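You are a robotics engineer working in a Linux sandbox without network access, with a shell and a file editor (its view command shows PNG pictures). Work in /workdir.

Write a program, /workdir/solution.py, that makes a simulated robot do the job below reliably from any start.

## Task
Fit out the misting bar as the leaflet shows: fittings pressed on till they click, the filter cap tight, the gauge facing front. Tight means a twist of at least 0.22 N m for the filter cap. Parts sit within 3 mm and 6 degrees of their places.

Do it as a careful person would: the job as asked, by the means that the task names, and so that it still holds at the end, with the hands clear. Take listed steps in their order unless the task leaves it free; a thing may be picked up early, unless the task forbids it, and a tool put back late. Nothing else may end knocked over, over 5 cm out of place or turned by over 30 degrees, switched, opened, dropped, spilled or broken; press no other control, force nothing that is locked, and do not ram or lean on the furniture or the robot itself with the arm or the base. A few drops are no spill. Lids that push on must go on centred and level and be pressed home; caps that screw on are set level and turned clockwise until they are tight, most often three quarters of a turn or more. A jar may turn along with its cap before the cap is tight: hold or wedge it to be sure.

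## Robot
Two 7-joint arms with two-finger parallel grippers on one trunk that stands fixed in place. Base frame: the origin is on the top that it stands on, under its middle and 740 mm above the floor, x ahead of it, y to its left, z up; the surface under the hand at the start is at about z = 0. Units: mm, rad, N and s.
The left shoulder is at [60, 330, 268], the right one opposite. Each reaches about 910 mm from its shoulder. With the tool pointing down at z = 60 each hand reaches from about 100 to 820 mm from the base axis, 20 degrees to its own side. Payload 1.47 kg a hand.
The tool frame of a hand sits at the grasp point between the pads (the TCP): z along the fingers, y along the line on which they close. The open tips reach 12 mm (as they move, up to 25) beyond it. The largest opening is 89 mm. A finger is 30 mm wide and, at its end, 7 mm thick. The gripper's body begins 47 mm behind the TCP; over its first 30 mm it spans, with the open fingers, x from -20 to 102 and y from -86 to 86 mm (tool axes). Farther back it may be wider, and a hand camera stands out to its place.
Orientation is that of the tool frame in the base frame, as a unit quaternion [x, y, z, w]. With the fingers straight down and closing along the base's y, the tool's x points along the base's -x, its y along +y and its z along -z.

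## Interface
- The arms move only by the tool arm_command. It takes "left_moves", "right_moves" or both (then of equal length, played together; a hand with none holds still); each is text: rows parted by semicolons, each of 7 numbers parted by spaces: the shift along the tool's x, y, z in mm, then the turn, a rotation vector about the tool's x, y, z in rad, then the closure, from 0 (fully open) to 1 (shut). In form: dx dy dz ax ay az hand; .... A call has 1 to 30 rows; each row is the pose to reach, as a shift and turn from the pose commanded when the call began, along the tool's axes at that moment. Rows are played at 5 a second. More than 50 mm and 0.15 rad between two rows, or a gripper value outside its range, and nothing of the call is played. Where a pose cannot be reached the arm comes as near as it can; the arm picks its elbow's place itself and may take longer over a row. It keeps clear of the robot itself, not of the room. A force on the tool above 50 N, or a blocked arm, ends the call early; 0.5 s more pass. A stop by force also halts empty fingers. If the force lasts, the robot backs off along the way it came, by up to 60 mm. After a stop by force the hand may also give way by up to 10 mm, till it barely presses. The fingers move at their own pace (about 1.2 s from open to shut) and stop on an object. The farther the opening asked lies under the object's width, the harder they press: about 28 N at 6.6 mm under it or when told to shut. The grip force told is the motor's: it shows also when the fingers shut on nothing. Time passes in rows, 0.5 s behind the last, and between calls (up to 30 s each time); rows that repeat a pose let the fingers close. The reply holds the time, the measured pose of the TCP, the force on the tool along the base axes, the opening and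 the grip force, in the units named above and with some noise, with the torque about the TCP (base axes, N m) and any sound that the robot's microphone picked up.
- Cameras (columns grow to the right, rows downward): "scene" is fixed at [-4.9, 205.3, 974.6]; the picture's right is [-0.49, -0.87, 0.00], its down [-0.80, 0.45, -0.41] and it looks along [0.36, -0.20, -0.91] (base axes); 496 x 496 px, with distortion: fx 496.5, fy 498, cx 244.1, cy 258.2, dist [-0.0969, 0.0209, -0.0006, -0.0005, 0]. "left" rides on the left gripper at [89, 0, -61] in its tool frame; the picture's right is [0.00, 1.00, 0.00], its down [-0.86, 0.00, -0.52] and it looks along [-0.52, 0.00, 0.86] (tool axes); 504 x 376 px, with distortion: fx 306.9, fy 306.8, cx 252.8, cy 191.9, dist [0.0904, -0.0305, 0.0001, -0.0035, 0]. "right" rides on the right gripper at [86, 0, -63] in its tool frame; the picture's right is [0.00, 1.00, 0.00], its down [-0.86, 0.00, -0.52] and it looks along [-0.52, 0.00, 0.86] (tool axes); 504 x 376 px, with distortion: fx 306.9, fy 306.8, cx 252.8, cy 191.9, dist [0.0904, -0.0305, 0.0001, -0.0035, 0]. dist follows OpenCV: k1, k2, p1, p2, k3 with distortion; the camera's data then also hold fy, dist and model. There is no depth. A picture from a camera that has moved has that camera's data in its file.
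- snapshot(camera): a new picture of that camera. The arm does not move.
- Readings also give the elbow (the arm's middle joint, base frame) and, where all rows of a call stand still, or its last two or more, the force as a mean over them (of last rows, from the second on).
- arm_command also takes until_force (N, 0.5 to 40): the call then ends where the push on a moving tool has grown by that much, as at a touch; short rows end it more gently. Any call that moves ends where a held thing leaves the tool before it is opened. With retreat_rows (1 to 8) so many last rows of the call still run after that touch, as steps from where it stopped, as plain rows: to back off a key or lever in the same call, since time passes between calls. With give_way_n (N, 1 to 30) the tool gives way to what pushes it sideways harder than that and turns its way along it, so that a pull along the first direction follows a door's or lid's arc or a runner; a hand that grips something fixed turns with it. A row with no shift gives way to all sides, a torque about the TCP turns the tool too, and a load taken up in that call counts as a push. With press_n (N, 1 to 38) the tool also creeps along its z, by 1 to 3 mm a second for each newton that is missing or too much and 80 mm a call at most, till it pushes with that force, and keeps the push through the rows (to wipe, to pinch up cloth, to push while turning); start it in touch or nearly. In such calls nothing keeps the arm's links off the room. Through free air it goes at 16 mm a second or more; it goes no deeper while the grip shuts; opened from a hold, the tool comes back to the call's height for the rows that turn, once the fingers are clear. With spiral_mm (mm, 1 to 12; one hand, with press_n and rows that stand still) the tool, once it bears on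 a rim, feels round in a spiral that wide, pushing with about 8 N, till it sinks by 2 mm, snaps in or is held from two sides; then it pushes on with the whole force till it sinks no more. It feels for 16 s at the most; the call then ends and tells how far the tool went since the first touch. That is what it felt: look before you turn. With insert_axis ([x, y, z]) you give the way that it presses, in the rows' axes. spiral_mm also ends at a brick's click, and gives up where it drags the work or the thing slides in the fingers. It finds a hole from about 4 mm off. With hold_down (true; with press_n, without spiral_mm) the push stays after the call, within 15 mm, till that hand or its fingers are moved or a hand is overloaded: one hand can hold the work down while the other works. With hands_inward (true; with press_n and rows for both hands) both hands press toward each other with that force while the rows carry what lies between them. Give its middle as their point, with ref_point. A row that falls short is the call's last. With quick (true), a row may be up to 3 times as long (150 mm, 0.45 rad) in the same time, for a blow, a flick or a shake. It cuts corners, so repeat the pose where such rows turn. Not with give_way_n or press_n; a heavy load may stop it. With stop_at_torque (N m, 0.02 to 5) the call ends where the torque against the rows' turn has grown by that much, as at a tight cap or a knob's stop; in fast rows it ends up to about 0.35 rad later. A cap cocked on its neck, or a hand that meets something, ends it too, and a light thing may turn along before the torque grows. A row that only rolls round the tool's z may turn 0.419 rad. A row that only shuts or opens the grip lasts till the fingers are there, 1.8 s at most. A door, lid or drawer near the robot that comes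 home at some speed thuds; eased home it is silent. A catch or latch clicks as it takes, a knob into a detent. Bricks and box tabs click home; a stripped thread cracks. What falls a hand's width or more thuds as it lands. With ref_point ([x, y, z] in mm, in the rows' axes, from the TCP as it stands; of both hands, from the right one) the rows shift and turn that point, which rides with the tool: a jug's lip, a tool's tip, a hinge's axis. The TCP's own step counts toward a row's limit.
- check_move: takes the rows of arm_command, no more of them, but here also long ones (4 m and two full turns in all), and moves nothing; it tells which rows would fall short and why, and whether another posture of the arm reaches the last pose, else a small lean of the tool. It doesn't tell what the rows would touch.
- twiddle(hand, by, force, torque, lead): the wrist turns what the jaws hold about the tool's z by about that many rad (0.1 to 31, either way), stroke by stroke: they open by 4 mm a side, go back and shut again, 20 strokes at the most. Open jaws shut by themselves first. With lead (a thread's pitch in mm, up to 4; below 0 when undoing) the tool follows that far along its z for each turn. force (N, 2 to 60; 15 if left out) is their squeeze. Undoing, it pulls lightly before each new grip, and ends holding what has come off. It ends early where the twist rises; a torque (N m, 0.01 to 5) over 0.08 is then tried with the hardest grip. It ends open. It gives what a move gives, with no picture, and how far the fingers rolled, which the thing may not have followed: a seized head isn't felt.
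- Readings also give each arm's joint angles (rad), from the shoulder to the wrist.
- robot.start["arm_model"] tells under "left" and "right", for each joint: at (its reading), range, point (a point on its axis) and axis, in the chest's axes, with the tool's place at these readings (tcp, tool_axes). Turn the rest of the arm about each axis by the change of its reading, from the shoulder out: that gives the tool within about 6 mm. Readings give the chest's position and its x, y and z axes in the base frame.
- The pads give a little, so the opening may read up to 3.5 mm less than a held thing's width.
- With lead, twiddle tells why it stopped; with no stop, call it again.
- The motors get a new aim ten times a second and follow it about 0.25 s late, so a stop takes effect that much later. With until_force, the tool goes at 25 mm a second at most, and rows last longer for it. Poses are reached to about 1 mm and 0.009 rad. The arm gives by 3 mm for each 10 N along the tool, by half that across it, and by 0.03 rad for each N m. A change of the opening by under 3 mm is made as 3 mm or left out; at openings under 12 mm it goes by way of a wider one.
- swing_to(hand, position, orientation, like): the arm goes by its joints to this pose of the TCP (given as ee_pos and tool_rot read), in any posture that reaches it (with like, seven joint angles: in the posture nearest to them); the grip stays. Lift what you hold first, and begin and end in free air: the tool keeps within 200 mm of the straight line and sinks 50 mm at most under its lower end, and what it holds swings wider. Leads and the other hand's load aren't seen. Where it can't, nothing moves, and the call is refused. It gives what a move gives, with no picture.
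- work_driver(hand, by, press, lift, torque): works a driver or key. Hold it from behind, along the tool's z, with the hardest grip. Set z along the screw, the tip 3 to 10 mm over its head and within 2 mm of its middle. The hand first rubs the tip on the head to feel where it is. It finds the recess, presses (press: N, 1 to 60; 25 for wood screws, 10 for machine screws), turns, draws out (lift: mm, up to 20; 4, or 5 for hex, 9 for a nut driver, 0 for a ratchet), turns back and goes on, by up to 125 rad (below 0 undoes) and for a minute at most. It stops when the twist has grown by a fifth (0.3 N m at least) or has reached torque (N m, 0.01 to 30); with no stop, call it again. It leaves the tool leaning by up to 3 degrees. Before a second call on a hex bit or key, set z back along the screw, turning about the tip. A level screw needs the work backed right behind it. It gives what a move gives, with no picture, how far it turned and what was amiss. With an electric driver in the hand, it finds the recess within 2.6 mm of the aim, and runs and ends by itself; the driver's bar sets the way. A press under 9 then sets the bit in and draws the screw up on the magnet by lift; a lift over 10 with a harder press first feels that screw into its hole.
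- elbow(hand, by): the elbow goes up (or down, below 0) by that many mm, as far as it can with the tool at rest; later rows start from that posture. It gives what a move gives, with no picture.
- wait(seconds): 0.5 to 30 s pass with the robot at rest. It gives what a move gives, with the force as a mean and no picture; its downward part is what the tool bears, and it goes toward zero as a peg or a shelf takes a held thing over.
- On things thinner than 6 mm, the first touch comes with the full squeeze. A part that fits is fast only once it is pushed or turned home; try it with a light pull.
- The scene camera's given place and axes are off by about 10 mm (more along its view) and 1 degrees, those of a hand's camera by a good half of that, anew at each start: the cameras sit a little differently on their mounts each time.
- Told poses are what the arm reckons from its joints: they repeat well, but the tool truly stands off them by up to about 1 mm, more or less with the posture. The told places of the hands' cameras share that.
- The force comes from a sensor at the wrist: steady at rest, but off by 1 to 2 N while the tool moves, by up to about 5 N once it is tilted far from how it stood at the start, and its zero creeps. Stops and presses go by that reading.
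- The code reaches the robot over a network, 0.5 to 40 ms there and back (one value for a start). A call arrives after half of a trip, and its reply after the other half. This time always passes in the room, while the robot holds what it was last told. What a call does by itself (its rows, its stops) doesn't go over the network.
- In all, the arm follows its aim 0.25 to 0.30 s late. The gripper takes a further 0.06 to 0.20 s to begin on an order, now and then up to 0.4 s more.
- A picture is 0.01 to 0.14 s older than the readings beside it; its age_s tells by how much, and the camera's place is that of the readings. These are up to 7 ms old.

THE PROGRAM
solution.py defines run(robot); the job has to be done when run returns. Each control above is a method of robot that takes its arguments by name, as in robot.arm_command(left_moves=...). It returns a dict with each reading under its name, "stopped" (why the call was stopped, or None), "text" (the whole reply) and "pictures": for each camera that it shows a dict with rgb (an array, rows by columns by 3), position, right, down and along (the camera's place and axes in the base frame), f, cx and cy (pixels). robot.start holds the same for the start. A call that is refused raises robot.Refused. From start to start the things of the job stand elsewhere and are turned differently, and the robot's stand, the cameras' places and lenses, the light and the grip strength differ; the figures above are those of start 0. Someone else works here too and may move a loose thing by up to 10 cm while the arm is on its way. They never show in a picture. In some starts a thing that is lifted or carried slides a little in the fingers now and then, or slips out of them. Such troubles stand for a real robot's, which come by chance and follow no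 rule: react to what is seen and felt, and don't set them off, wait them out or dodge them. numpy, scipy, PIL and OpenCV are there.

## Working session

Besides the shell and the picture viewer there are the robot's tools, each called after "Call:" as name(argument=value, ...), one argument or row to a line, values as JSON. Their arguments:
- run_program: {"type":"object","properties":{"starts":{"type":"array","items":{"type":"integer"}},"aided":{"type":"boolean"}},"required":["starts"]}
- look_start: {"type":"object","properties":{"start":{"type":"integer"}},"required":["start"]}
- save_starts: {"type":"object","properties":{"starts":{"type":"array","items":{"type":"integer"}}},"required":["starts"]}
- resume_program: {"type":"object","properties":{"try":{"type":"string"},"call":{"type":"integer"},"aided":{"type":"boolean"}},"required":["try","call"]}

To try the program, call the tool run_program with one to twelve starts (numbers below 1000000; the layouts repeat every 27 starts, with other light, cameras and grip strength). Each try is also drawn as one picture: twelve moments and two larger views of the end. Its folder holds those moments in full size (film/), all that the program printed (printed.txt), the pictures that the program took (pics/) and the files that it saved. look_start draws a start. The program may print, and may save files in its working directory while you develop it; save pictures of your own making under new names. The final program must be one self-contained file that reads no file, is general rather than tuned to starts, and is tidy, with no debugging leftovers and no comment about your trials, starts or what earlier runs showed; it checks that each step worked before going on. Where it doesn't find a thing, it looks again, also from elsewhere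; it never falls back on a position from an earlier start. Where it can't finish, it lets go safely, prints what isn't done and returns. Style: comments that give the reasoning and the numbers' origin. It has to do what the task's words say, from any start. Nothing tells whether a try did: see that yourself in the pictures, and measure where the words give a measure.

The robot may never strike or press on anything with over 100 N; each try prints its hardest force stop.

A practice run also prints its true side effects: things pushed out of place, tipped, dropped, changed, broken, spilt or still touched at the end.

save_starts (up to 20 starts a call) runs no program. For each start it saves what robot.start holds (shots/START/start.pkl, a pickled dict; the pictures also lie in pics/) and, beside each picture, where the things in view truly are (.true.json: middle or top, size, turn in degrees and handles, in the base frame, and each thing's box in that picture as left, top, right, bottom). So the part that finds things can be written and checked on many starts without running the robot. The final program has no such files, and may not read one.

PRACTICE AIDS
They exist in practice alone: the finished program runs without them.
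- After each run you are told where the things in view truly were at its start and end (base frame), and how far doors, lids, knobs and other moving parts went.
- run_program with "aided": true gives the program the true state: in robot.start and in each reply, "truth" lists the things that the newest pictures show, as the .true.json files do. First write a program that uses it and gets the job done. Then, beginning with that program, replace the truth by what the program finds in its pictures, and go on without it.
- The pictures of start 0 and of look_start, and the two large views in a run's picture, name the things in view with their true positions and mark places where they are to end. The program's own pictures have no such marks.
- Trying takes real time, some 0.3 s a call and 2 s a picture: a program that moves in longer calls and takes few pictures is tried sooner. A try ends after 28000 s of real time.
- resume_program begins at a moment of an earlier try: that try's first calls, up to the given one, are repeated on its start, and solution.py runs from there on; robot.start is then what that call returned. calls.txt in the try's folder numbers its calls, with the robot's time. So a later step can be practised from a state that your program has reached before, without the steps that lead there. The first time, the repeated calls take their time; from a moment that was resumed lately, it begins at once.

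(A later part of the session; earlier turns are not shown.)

View /workdir/view/a.png

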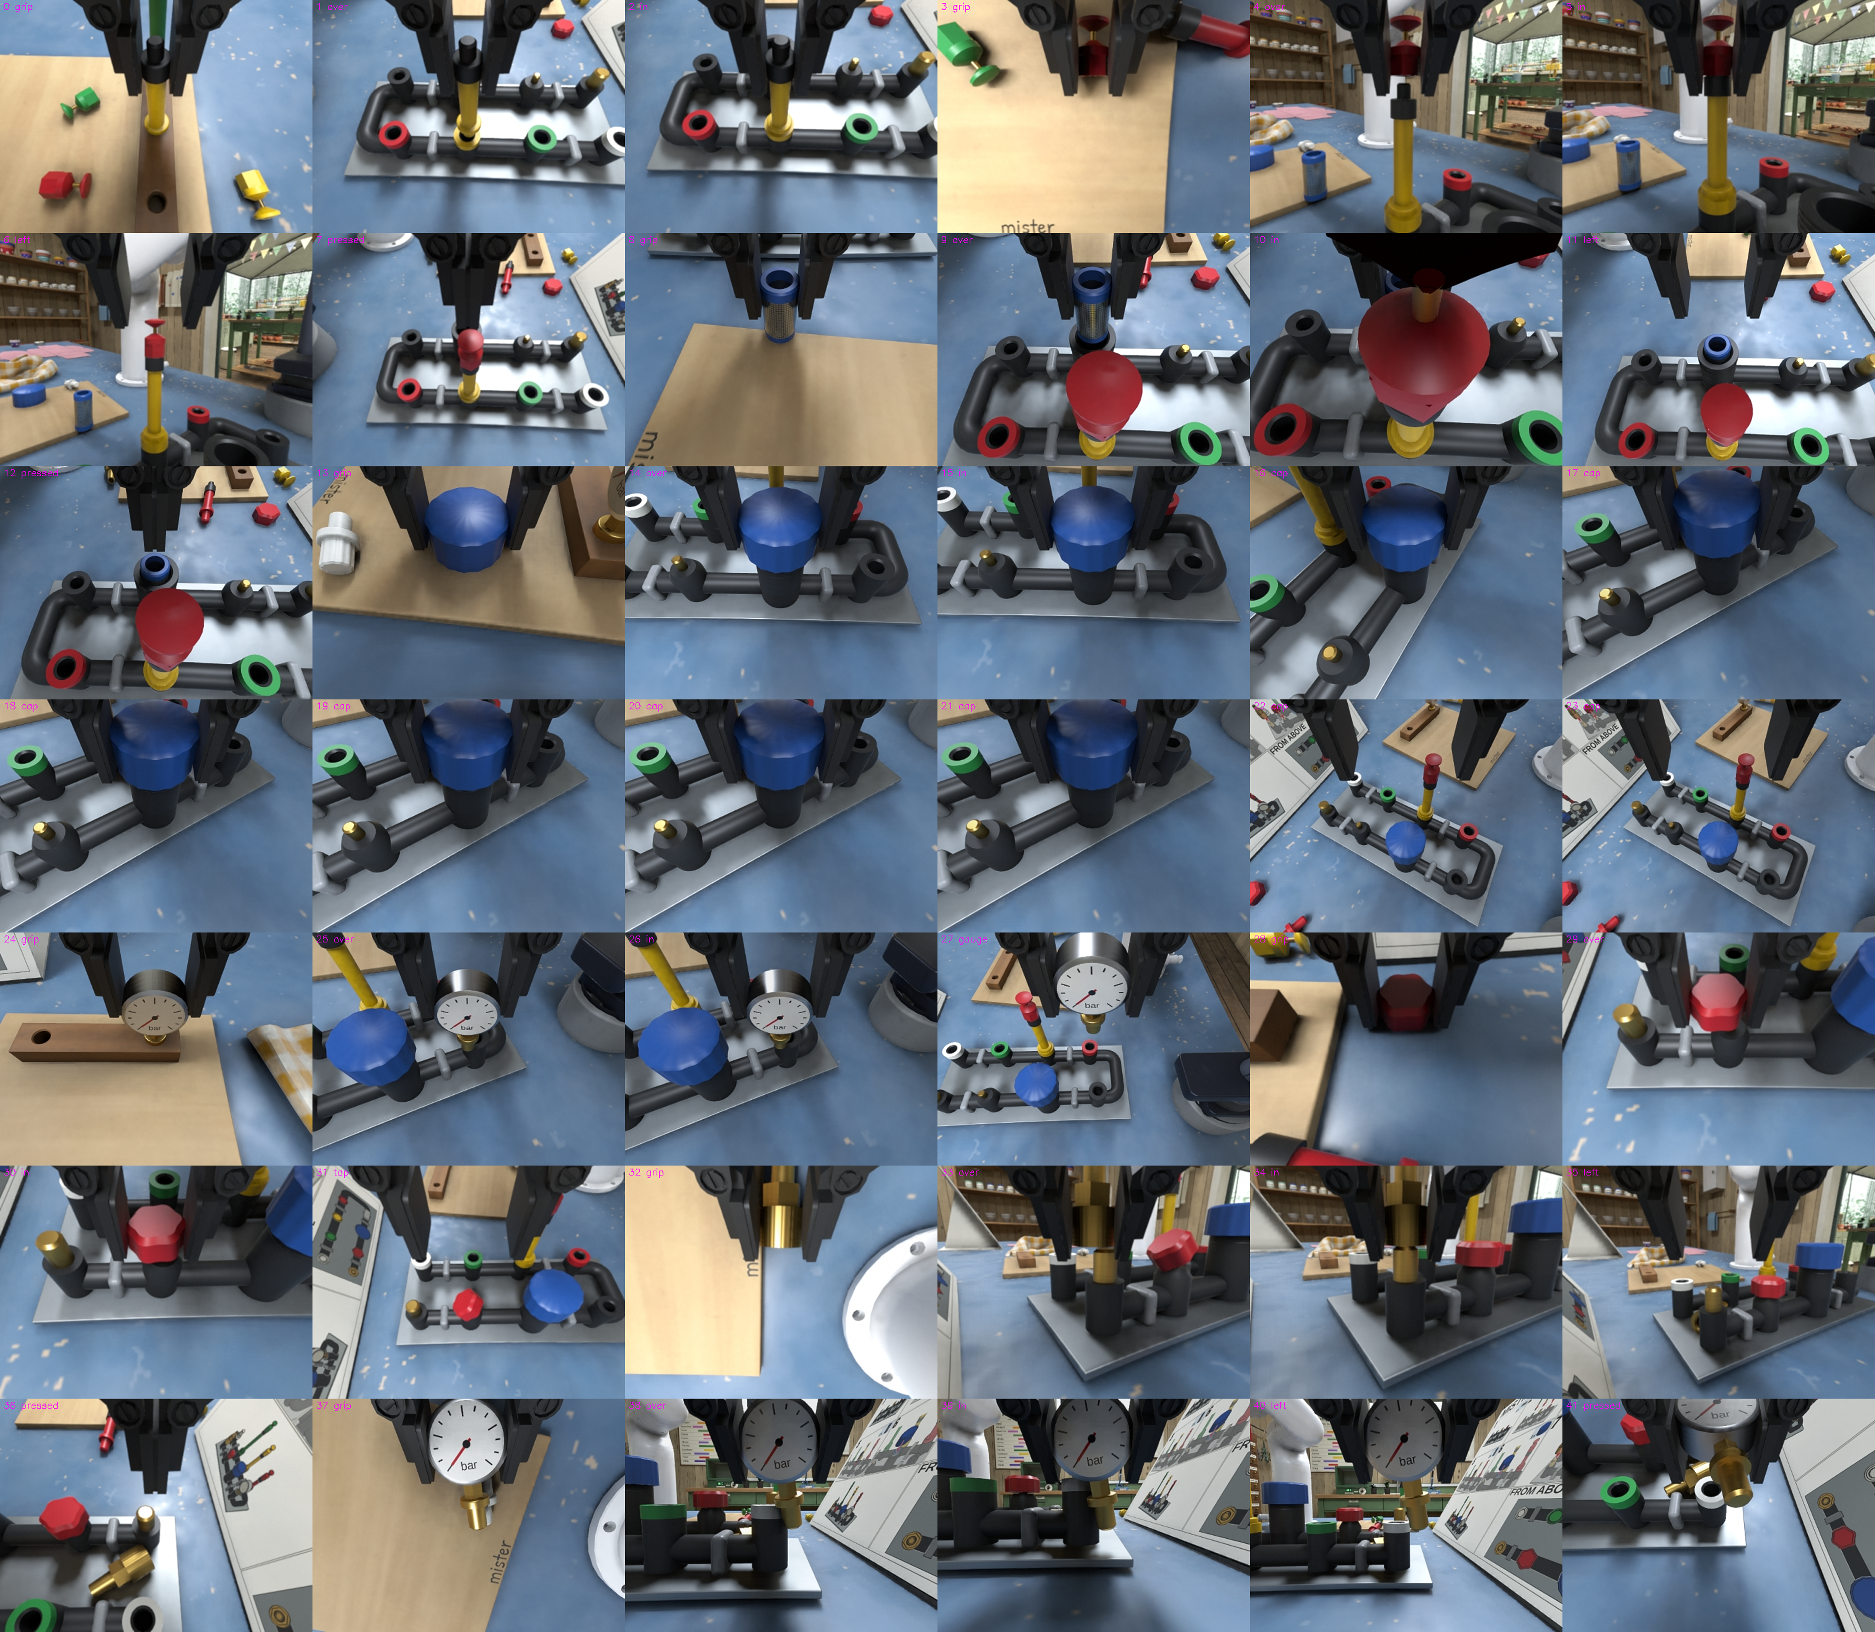

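```bash
cd /workdir && cat runs/011*/printed.txt | cut -c1-200 | sed 's/  */ /g' | sed -n '49,88p'
```

```text
turn p [245.1 7.1 94.9] e [-6.7 3.4 -3.9] [ 0.3 -0.1 1. ] F [ 4.9 2.7 -0.2] T [-0.06 -0.03 0.06] g 48.7 27.3 t 156.2
turn p [247. 7. 94.7] e [-4.8 3.3 -3.8] [ 0.1 -0.2 0.8] F [ 6.7 1.2 -0.1] T [ 0.12 -0.09 0.07] g 48.7 27.0 t 157.3
turn p [247.1 6.4 94.7] e [-4.7 2.7 -3.5] [ 0.4 -0.4 0.7] F [10. 0.5 -0.2] T [-0.04 -0.02 0.06] g 48.7 27.3 t 158.5
([245.0, 2.0, 85.0], -7.0, 0)
turn p [244.1 6. 93. ] e [-7.7 2.3 -4.9] [0. 0. 1.2] F [ 2.4 -1.3 -0.2] T [-0.02 -0.03 0.04] g 48.4 27.1 t 164.3
turn p [245.4 5.9 92.8] e [-6.4 2.2 -4.8] [ 0.1 -0.1 0.8] F [ 5.5 -0.4 -0.2] T [-0.05 0.01 0.06] g 48.4 27.2 t 165.5
turn p [246.7 5.3 92.9] e [-5.1 1.6 -4.4] [0.1 0.1 0.7] F [ 8.3 -1.9 -0.2] T [-0.04 0.05 0.07] g 48.4 26.5 t 166.7
([245.0, 2.0, 84.0], -67.0, 0)
turn p [244.1 6.4 92.1] e [-7.7 2.7 -4.9] [-0.1 0.2 0.8] F [ 1.9 -0.4 -0.3] T [0.16 0.35 0.03] g 48.4 27.1 t 172.9
turn p [245.5 6.3 92.2] e [-6.3 2.6 -4.5] [0. 0.2 1.2] F [ 5.2 0. -0.1] T [0.04 0.08 0.03] g 48.4 27.2 t 174.1
turn p [246.9 5.5 92.1] e [-4.9 1.8 -4.3] [0.2 0.1 1.2] F [ 7.7 -1.5 -0.1] T [-0.03 0.07 0.07] g 48.4 26.4 t 175.3
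([245.0, 2.0, 84.0], -128.0, 0)
turn p [244.1 6.2 91.6] e [-7.7 2.5 -4.5] [-0. 0.2 1.3] F [ 1.3 0.2 -0.2] T [-0.02 0. 0.01] g 48.4 26.9 t 181.3
turn p [245.5 6.2 91.4] e [-6.3 2.5 -4.4] [ 0.1 -0.1 1.2] F [ 5.5 0.9 -0.1] T [-0.09 0. 0.05] g 48.4 26.7 t 182.5
turn p [246.8 5.9 91.3] e [-5. 2.2 -4.2] [ 0.1 -0.1 1.1] F [ 7.3 -2.2 0.8] T [-0.09 0. 0.07] g 48.4 27.0 t 183.7
([245.0, 2.0, 83.0], 172.0, 0)
([245.0, 2.0, 83.0], 172.0, 0) ([270.0, -34.0, 37.0], -180.0, 0)
grip p [ 382.1 -357. 87.2] e [3.1 0. 7.2] [ 0.1 -0.6 0.2] F [-0.5 1.4 16.6] T [0.06 0.05 0.01] g 40.3 26.6 t 196.2
pressure gauge over [178.12 5.59 53. ] ([179.0, 9.0, 89.0], 159.0, 0)
in p [178.3 6.5 129.8] e [0.18 0.91 2.8 ] [-0.1 -0.2 0.2] F [-0.1 -0.4 0.9] T [-0.02 -0.02 0.01] g 40.3 26.9 stopped in row 3 t 204.1
 depth -7.800000000000011
spiral p [178.8 6.5 129.7] e [0. 0. 0.] [ 0.4 0.2 -0.2] F [-1.2 0.9 7.4] T [0.11 0.09 0.01] g 40.9 26.1 t 221.2
 None depth -7.699999999999989
([179.0, 8.0, 89.0], 159.0, 2)
turned p [179.2 6.2 129.8] e [ 0.4 -0.3 0.1] [ 0.8 -0.2 -0.2] F [1.2 1.5 6.7] T [ 0.12 -0.1 -0.01] g 40.3 27.2 t 222.5
in p [179.1 5.2 129.8] e [ 0.3 -1.3 0.1] [ 0.2 0.1 -0.2] F [ 0.3 -0.2 1. ] T [-0.06 -0.02 0. ] g 40.3 26.6 stopped in row 3 t 223.5
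 push ['7N 0.1', '16N -0.1', '20N -0.1', '27N 0.0', '31N 0.0', '37N -0.8', '40N -2.0', '26N -12.0', '26N -17.0', '27N -20.0']
 end p [178.6 5.9 109.8] e [ 1.4 5.1 15.1] [ 1.4 -0.6 -0. ] F [ 0.4 -0.9 26.7] T [ 0.05 -0.07 0.01] g 41.7 27.7 t 231.5
([177.0, -1.0, 224.0], 179.0, 4)
grip p [414.8 152.2 28. ] e [-0.2 0.2 0. ] [0. 0. 0.] F [-0.4 0.2 0.4] T [-0.02 -0.04 0.01] g 33.6 28.1 t 248.9
tap grip over [333.09 2.53 58.5 ] ([334.0, 2.0, 72.0], 154.0, 0)
in p [333.4 2.4 86.9] e [ 0.31 -0.13 0. ] [-0.1 -0.1 -0.1] F [ 0. -0.3 0.2] T [ 0.03 -0.03 0. ] g 33.6 27.8 stopped in row 5 t 260.4
 depth -0.4000000000000057
spiral p [329.4 2.4 85.1] e [0. 0. 0.] [-0.6 0.3 -1.6] F [-9. -4.3 11.4] T [-0.13 0.28 0.01] g 33.3 28.1 t 277.7
1.0]] None depth 1.4000000000000057
([329.0, 2.0, 67.0], 154.0, 5)
 push ['18N 0.0', '26N -0.3', '34N -0.3', '26N -7.1', '33N -7.1', '28N -13.0', '33N -13.2', '34N -16.7', '43N -16.8']
 end p [329.8 2.6 68.3] e [ 4.1 -0.4 14.7] [-1. 0.6 -1.8] F [-10.5 6.5 42.7] T [ 0.09 0.85 -0.1 ] g 33.3 27.8 t 284.9
([330.0, 2.0, 61.0], 151.0, 40)
grip p [172.9 263.9 37. ] e [ 0.31 -2.28 6.44] [ 0.5 -0.6 0.1] F [-2.5 -0.8 26.3] T [ 0.34 -0.38 -0.06] g 25.2 27.8 t 294.1
```

```bash
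cd /workdir && ls && ls runs exp tools
```

```text
exp
pics
runs
shots
solution.py
start0
tools
view
exp:
base0.py
base1.py
e1.py
e2.py
e3.py
e4.py
e5.py
e6.py
e7.py
kin0.py

runs:
002_start1
004_start0
005_start0
006_start0
007_start0
008_start0
009_start0
010_start0
011_start0

tools:
ba.py
m1.py
ortho.py
sheet.py
showlog.py
truth.py
```

```bash
cd /workdir && cat exp/base0.py exp/kin0.py exp/base1.py exp/e7.py
```

```text
import numpy as np, cv2, pickle, time
from scipy.spatial.transform import Rotation as Rot
np.set_printoptions(precision=2, suppress=True, linewidth=160)
def unit(v):
    v=np.asarray(v,float); return v/np.linalg.norm(v)
def frame(z,x):
    z=unit(z); x=unit(np.asarray(x,float)-z*(z@np.asarray(x,float))); return np.column_stack([x,np.cross(z,x),z])
def down(yaw=0.0):
    return Rot.from_euler('z',yaw).as_matrix()@np.diag([-1.,1,-1])
CAMP=np.array([87,0,-62.]); CAMR=np.array([[0,1,0],[-0.8555,0,-0.5177],[-0.5177,0,0.8555]]).T
class Bot:
    def __init__(s,robot):
        s.r=robot; s.last=robot.start; s.grip={'left':0.,'right':0.}; s.log=[]
    def pose(s,h):
        return np.array(s.last[h+'_ee_pos'],float),Rot.from_quat(s.last[h+'_tool_rot']).as_matrix()
    def move(s,h,p,R=None,grip=None,step=45,rstep=0.14,hold=0,**kw):
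        for _ in range(4):
            p0,R0=s.pose(h)
            if R is None: R=R0
            if grip is not None: s.grip[h]=grip
            d=R0.T@(np.asarray(p,float)-p0); w=Rot.from_matrix(R0.T@R).as_rotvec()
            n=max(1,int(np.ceil(max(np.linalg.norm(d)/step,np.linalg.norm(w)/rstep))))
            ts=[(k+1)/n for k in range(n)]+[1]*hold
            rows=['%.2f %.2f %.2f %.4f %.4f %.4f %.3f'%(*(d*t),*(w*t),s.grip[h]) for t in ts[:30]]
            s.last=s.r.arm_command(**{h+'_moves':';'.join(rows)},**kw)
            if s.last['stopped']: print('STOP',s.last['stopped']); break
            if n<=30: break
        return s.last
    def look(s,h,eye,target,downdir):
        # camera at eye looking at target; picture's down as near to downdir as possible
        a=unit(np.asarray(target,float)-eye); dn=unit(downdir-a*(a@downdir)); C=np.column_stack([np.cross(dn,a),dn,a])
        R=C@CAMR.T; p=np.asarray(eye,float)-R@CAMP
        return p,R
    def snap(s,h,tag=''):
        r=s.r.snapshot(camera=h); 
        s.log.append((tag,h,r,s.last)); return r
    def save(s,fn='log.pkl'):
        pickle.dump(s.log,open(fn,'wb'))
def rotation(axis, angle):
    k=np.array([[0,-axis[2],axis[1]],[axis[2],0,-axis[0]],[-axis[1],axis[0],0]])
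    a=np.asarray(angle,float)[...,None,None]
    return np.eye(3)+np.sin(a)*k+(1-np.cos(a))*(k@k)
class Chain:
    def __init__(s,m,chest):
        s.at=np.array(m['at']); s.lo,s.hi=np.array(m['range']).T
        s.pt=np.array(m['point'])+chest; s.ax=np.array([unit(a) for a in m['axis']]); s.tcp=np.array(m['tcp'])+chest
        s.R0=Rot.from_matrix(np.array(m['tool_axes']).T).as_matrix()
    def fk(s,q):
        q=np.atleast_2d(q); n=len(q); R=np.tile(np.eye(3),(n,1,1)); p=np.tile(s.pt[0],(n,1)); P=[];A=[]
        nxt=np.vstack([s.pt[1:],s.tcp])
        for j in range(7):
            P.append(p); A.append(R@s.ax[j]); R=R@rotation(s.ax[j],q[:,j]-s.at[j]); p=p+R@(nxt[j]-s.pt[j])
        return p,R@s.R0,np.stack(P,1),np.stack(A,1)
    def ik(s,p,R,q,w=np.ones(7),iters=30):
        q=np.array(np.atleast_2d(q),float)
        for _ in range(iters):
            p1,R1,P,A=s.fk(q)
            e=np.c_[(p-p1)/300,Rot.from_matrix(R@R1.transpose(0,2,1)).as_rotvec()]
            if abs(e).max()<2e-4: break
            J=np.concatenate([np.cross(A,p1[:,None]-P)/300,A],2).transpose(0,2,1)*w
            d=(J.transpose(0,2,1)@np.linalg.solve(J@J.transpose(0,2,1)+1e-3*np.eye(6),e[...,None]))[...,0]*w
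            q+=d*np.minimum(1,0.5/np.maximum(abs(d).max(1,keepdims=True),1e-9))
        return q,abs(e).max(1)<2e-3
    def postures(s,p,R):
        side=np.sign(s.pt[0,1]); az=np.arctan2(p[1]-s.pt[0,1],p[0]-s.pt[0,0])
        j3=np.linspace(-1.2,1.2,9); q=np.zeros((9,7)); q[:,0]=-side*az-0.6*j3; q[:,1]=0; q[:,2]=j3; q[:,3]=1.9; q[:,5]=1.4
        return q
    def best(s,p,R,near=None):
        sg=s.fk(np.zeros(7))[3][0,0,2]
        w=p-R[:,2]*247; az=np.arctan2(w[1]-s.pt[0,1],w[0]-s.pt[0,0])
        j3=np.linspace(-1.2,1.2,13); q=np.zeros((13,7)); q[:,0]=sg*az-0.6*j3; q[:,2]=j3; q[:,3]=1.9; q[:,5]=1.4
        q,ok=s.ik(p,R,q,np.array([1,1,0,1,1,1,1.]),50)
        q[:,[0,2,4,6]]=(q[:,[0,2,4,6]]+np.pi)%(2*np.pi)-np.pi
        m=np.minimum(q-s.lo,s.hi-q); cost=abs(q[:,2])+5*np.maximum(0.5-q[:,5],0)+3*np.maximum(0.45-m,0).sum(1)+100*(~ok)+100*(m.min(1)<0.03)
        k=cost.argmin(); return q[k] if cost[k]<100 else None
def swing(b,h,p,R,fix=True):
    c=Chain(b.r.start['arm_model'][h],np.array([0,0,268.])) if not hasattr(b,'ch') else b.ch[h]
    p=np.asarray(p,float); q=c.best(p,R)
    if q is None: print('no ik',p); return False
    t0=time.time(); s0=b.last['t']; q0=np.array(b.last[h+'_joint angles'])
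    try: b.last=b.r.swing_to(hand=h,position=list(p),orientation=list(Rot.from_matrix(R).as_quat()),like=list(q))
    except b.r.Refused as e: print('refused',e,p,q); return False
    if VERB: print('swing',h,'dq %.2f'%abs(q-q0).max(),'sim %.1f real %.1f'%(b.last['t']-s0,time.time()-t0),'qerr',abs(np.array(b.last[h+'_joint angles'])-q).max().round(3),'perr',np.array(b.last[h+'_ee_pos'])-p,b.last['stopped'])
    return True
VERB=True
def extra(r):
    return {k:v for k,v in r.items() if not k.startswith(('left_','right_','chest','left j','right j')) and k not in('text','pictures','truth','t') and v is not None}
def st(b,h,tag=''):
    r=b.last; print(tag,'p',np.array(r[h+'_ee_pos']),'F',np.array(r[h+'_contact_force']),'T',np.array(r[h+'_wrist_torque']),'gap',r[h+'_finger_gap'],r[h+'_gripper_force'],extra(r))
def rel(b,h,d,w=(0,0,0),n=1,hold=0,grip=None,**kw):
    if grip is not None: b.grip[h]=grip
    R=b.pose(h)[1]; d=R.T@np.asarray(d,float); w=R.T@np.asarray(w,float)
    rows=['%.2f %.2f %.2f %.4f %.4f %.4f %.3f'%(*(d*t),*(w*t),b.grip[h]) for t in [(k+1)/n for k in range(n)]+[1]*hold]
    b.last=b.r.arm_command(**{h+'_moves':';'.join(rows)},**kw); return b.last
def clo(gap): return 1-gap/88.8
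def tr(r,name):
    for t in r.get('truth',[]):
        if t['name']==name: return t['centre'],t['yaw'],t['tilt']
class Bot2(Bot):
    def __init__(s,robot):
        super().__init__(robot); s.cmd={h:s.pose(h) for h in ('left','right')}
    def move(s,h,p=None,R=None,grip=None,step=45,rstep=0.14,hold=0,**kw):
        p0,R0=s.cmd[h]
        p=p0 if p is None else np.asarray(p,float); R=R0 if R is None else R
        if grip is not None: s.grip[h]=grip
        d=R0.T@(p-p0); w=Rot.from_matrix(R0.T@R).as_rotvec()
        n=max(1,int(np.ceil(max(np.linalg.norm(d)/step,np.linalg.norm(w)/rstep))))
        rows=['%.2f %.2f %.2f %.4f %.4f %.4f %.3f'%(*(d*t),*(w*t),s.grip[h]) for t in [(k+1)/n for k in range(n)]+[1]*hold]
        s.last=s.r.arm_command(**{h+'_moves':';'.join(rows)},**kw)
        if 'press_n' in kw: s.cmd[h]=(s.pose(h)[0],R)
        elif s.last['stopped']:
            t=np.clip((s.pose(h)[0]-p0)@(p-p0)/max((p-p0)@(p-p0),1e-9),0,1) if np.linalg.norm(d)>0.5 else np.clip(Rot.from_matrix(R0.T@s.pose(h)[1]).as_rotvec()@w/max(w@w,1e-9),0,1)
            s.cmd[h]=(p0+t*(p-p0),R0@Rot.from_rotvec(w*t).as_matrix())
        else: s.cmd[h]=(p,R)
        return s.last
    def by(s,h,d,**kw): return s.move(h,s.cmd[h][0]+np.asarray(d,float),**kw)
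    def swing(s,h,p,R):
        ok=swing(s,h,p,R)
        if ok: s.cmd[h]=(np.asarray(p,float),R)
        else: raise RuntimeError("swing")
    def st(s,h,tag=''):
        r=s.last; p,R=s.pose(h)
        print(tag,'p',p,'e',p-s.cmd[h][0],(Rot.from_matrix(R@s.cmd[h][1].T).as_rotvec()*57.3).round(1),'F',np.array(r[h+'_contact_force']),'T',np.array(r[h+'_wrist_torque']),'g',r[h+'_finger_gap'],r[h+'_gripper_force'],r.get('heard',''),(r['stopped'] or '')[:17],'t',r['t'])
Z=np.array([0,0,1.])
def tilted(heading_deg,theta_deg,cam_up):
    """hand leaning by theta toward heading; returns R"""
    a=np.array([np.cos(np.radians(heading_deg)),np.sin(np.radians(heading_deg)),0]); t=np.radians(theta_deg)
    z=-Z*np.cos(t)-a*np.sin(t); x=(Z*np.sin(t)-a*np.cos(t))*(1 if cam_up else -1)
    return frame(z,x)
def press(b,h,xy,top,R,tag,F=40):
    b.move(h,[*xy,top+25.2+8],R,grip=1,hold=2); b.by(h,[0,0,-22],step=2,until_force=3); b.st(h,tag+' touch')
    for k in range(8):
        b.by(h,[0,0,-2],hold=1); b.st(h,'  push')
        if b.last.get('heard') or b.last[h+'_contact_force'][2]>F or b.last['stopped']: break
    b.by(h,[0,0,40]); b.st(h,'  up')
SO=np.array([277.39,-32.38,0]); SR=Rot.from_euler('z',178.87,degrees=True).as_matrix()
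def sock(x,y,z=0): return SO+SR@np.array([x,y,z],float)
VERB=False
import traceback
def press(b,h,xy,top,R,tag,F=42,name=None):
    b.move(h,[*xy,top+25.2+8],R,grip=1,hold=2); b.by(h,[0,0,-22],step=2,until_force=3); b.st(h,tag+' touch')
    push(b,h,F); b.by(h,[0,0,50])
def push(b,h,F=42):
    p0=b.pose(h)[0]; out=[]
    for k in range(10):
        e=p0-b.pose(h)[0]
        b.by(h,[e[0],e[1],-3.5]); f=b.last[h+'_contact_force']; out.append('%.0fN %.1f'%(f[2],b.pose(h)[0][2]-p0[2]))
        if b.last.get('heard') or f[2]>F or b.last['stopped']: break
    print('   push',out); b.st(h,'   end')
def pick_tilted(b,h,foot,heading,elev,at,floor,theta,gap):
    hd,e=np.radians([heading,elev]); a=np.array([np.cos(hd)*np.cos(e),np.sin(hd)*np.cos(e),np.sin(e)]); ah=np.array([np.cos(hd),np.sin(hd),0])
    R=tilted(heading,theta,True); g=foot+a*at
    corner=R@np.array([-15,0,26.1]); th=np.radians(theta); hgt=g[2]-floor-1.5
    P=g+ah*(hgt/np.tan(th)-hgt*np.tan(th))/2-Z*hgt-corner
    b.swing(h,P+[0,0,200],R); b.move(h,P+[0,0,40],grip=clo(gap)); b.move(h,P,step=15); b.move(h,grip=1); b.st(h,'grip'); b.snap(h,'grip'); b.by(h,[0,0,200])
    return R.T@(foot-P),R.T@a
def put(b,h,name,foot,axis,mouth,az,depth,release=None):
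    tau=np.degrees(np.arccos(-axis[2])); R2=tilted(az,tau,False) if tau>1 else down(np.radians(az))
    T=mouth-R2@foot
    b.swing(h,T+[0,0,90],R2); b.move(h,T+[0,0,5],step=20); r=b.snap(h,'over'); print(name,'over',mouth,tr(r,name))
    b.by(h,[0,0,-depth-8],step=2,until_force=5); b.st(h,'in'); print('   depth',T[2]-b.pose(h)[0][2])
    if T[2]-b.pose(h)[0][2]<3:
        b.move(h,hold=1,press_n=10,spiral_mm=4,insert_axis=list(R2.T@-Z)); b.st(h,'spiral'); print(b.last['text'].split('chest axes')[1][55:],b.last['stopped'],'   depth',T[2]-b.pose(h)[0][2])
    r=b.snap(h,'in'); print(tr(r,name))
    if release:
        b.move(h,grip=clo(release)); b.st(h,'open'); b.by(h,-R2[:,2]*60,step=15); r=b.snap(h,'left'); print(tr(r,name)); b.by(h,[0,0,100])
    return R2
def pick_up(b,h,p,yaw,gap):
    R=down(np.radians(yaw)); p=np.array(p,float); b.swing(h,[p[0],p[1],230],R); b.move(h,p,grip=clo(gap),step=30); b.move(h,grip=1); b.st(h,'grip'); b.snap(h,'grip'); b.move(h,[p[0],p[1],260])
def home(b,h): b.swing(h,[330,330 if h=='left' else -330,300],down(0))
V=np.array([0,0,-1.])
def run(robot):
    b=Bot2(robot)
    try: job(b,robot)
    except Exception: traceback.print_exc()
    b.save()
def job(b,robot):
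    home(b,'right'); h='left'
    pick_up(b,h,[390,290,111],90,35); R=put(b,h,'yellow riser pipe',np.array([0,0,100.]),V,sock(20,36,53),90,16); push(b,h); b.move(h,grip=clo(30)); b.by(h,[0,0,120])
    f,a=pick_tilted(b,h,np.array([307,242,17.3]),0,0,9,9,40,30); put(b,h,'red mist nozzle',f,a,sock(20,36,138),45,11,30)
    S=sock(20,36); b.swing(h,S+[0,0,260],down(np.pi/2)); press(b,h,S[:2],163,down(np.pi/2),'nozzle'); print(tr(b.snap(h,'pressed'),'red mist nozzle'))
    b.by(h,[0,0,60],grip=0.5); home(b,h); h='right'
    pick_up(b,h,[267,-199,66],90,40); put(b,h,'filter screen',np.array([0,0,57.]),V,sock(25,-36,74),90,28,36)
    S=sock(25,-36); press(b,h,S[:2],85,down(np.pi/2),'screen',F=30); print(tr(b.snap(h,'pressed'),'filter screen')); b.by(h,[0,0,150])
    pick_up(b,h,[300,-348,41],90,66); b.swing(h,S+[0,0,220],down(-np.pi/2)); put(b,h,'filter cap',np.array([0,0,32.]),V,sock(25,-36,74),-90,20)
    for k in range(6):
        for j in range(3):
            b.move(h,b.cmd[h][0]-Z*(0.3+(3 if j==0 and k==0 else 0)),Rot.from_euler('z',-20,degrees=True).as_matrix()@b.cmd[h][1],stop_at_torque=0.3); b.st(h,'turn'); 
            if b.last['stopped']: break
        print(tr(b.snap(h,'cap'),'filter cap'))
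        if b.last['stopped']: print(b.last['stopped']); break
        b.move(h,grip=clo(58)); b.move(h,None,down(-np.pi/2+0.5),rstep=0.4); b.move(h,grip=1)
    b.move(h,grip=clo(60)); b.by(h,[0,0,150]); print(tr(b.snap(h,'cap'),'filter cap'),tr(b.snap(h,'cap'),'misting bar stand'))
    pick_up(b,h,[379,-357,80],-6,36); R=put(b,h,'pressure gauge',np.array([0,0,69.]),V,sock(100,-36,53),-91.1-20,16)
    b.move(h,None,down(np.radians(-91.1))); b.st(h,'turned'); b.by(h,[0,0,-20],step=2,until_force=5); b.st(h,'in'); push(b,h); b.move(h,grip=clo(36)); b.by(h,[0,0,150]); print(tr(b.snap(h,'gauge'),'pressure gauge'))
    home(b,h); h='left'
    pick_up(b,h,[415,152,28],0,46); put(b,h,'tap grip',np.array([0,0,28.]),V,sock(-55,-36,58.5),-90,12); push(b,h); b.move(h,grip=clo(46)); b.by(h,[0,0,150]); print(tr(b.snap(h,'tap'),'tap grip'))
    f,a=pick_tilted(b,h,np.array([171.6,285,13.2]),-87,0,11,0,45,40); put(b,h,'hose coupling',f,a,sock(-120,-36,63),60,18,38)
    S=sock(-120,-36); b.swing(h,S+[0,0,260],down(np.pi/2)); press(b,h,S[:2],105,down(np.pi/2),'coupling'); print(tr(b.snap(h,'pressed'),'hose coupling'))
    b.by(h,[0,0,60],grip=0.5); home(b,h); h='right'
    hd,e=np.radians([-82,-9]); a=np.array([np.cos(hd)*np.cos(e),np.sin(hd)*np.cos(e),np.sin(e)])
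    f,a=pick_tilted(b,h,np.array([224,-357,19.7])-18.5*a,-82,-9,30,9,45,30); put(b,h,'end stopper',f,a,sock(-120,36,53),-90,16,30)
    S=sock(-120,36); b.swing(h,S+[0,0,260],down(np.pi/2)); press(b,h,S[:2],76,down(np.pi/2),'stopper'); print(tr(b.snap(h,'pressed'),'end stopper'))
```

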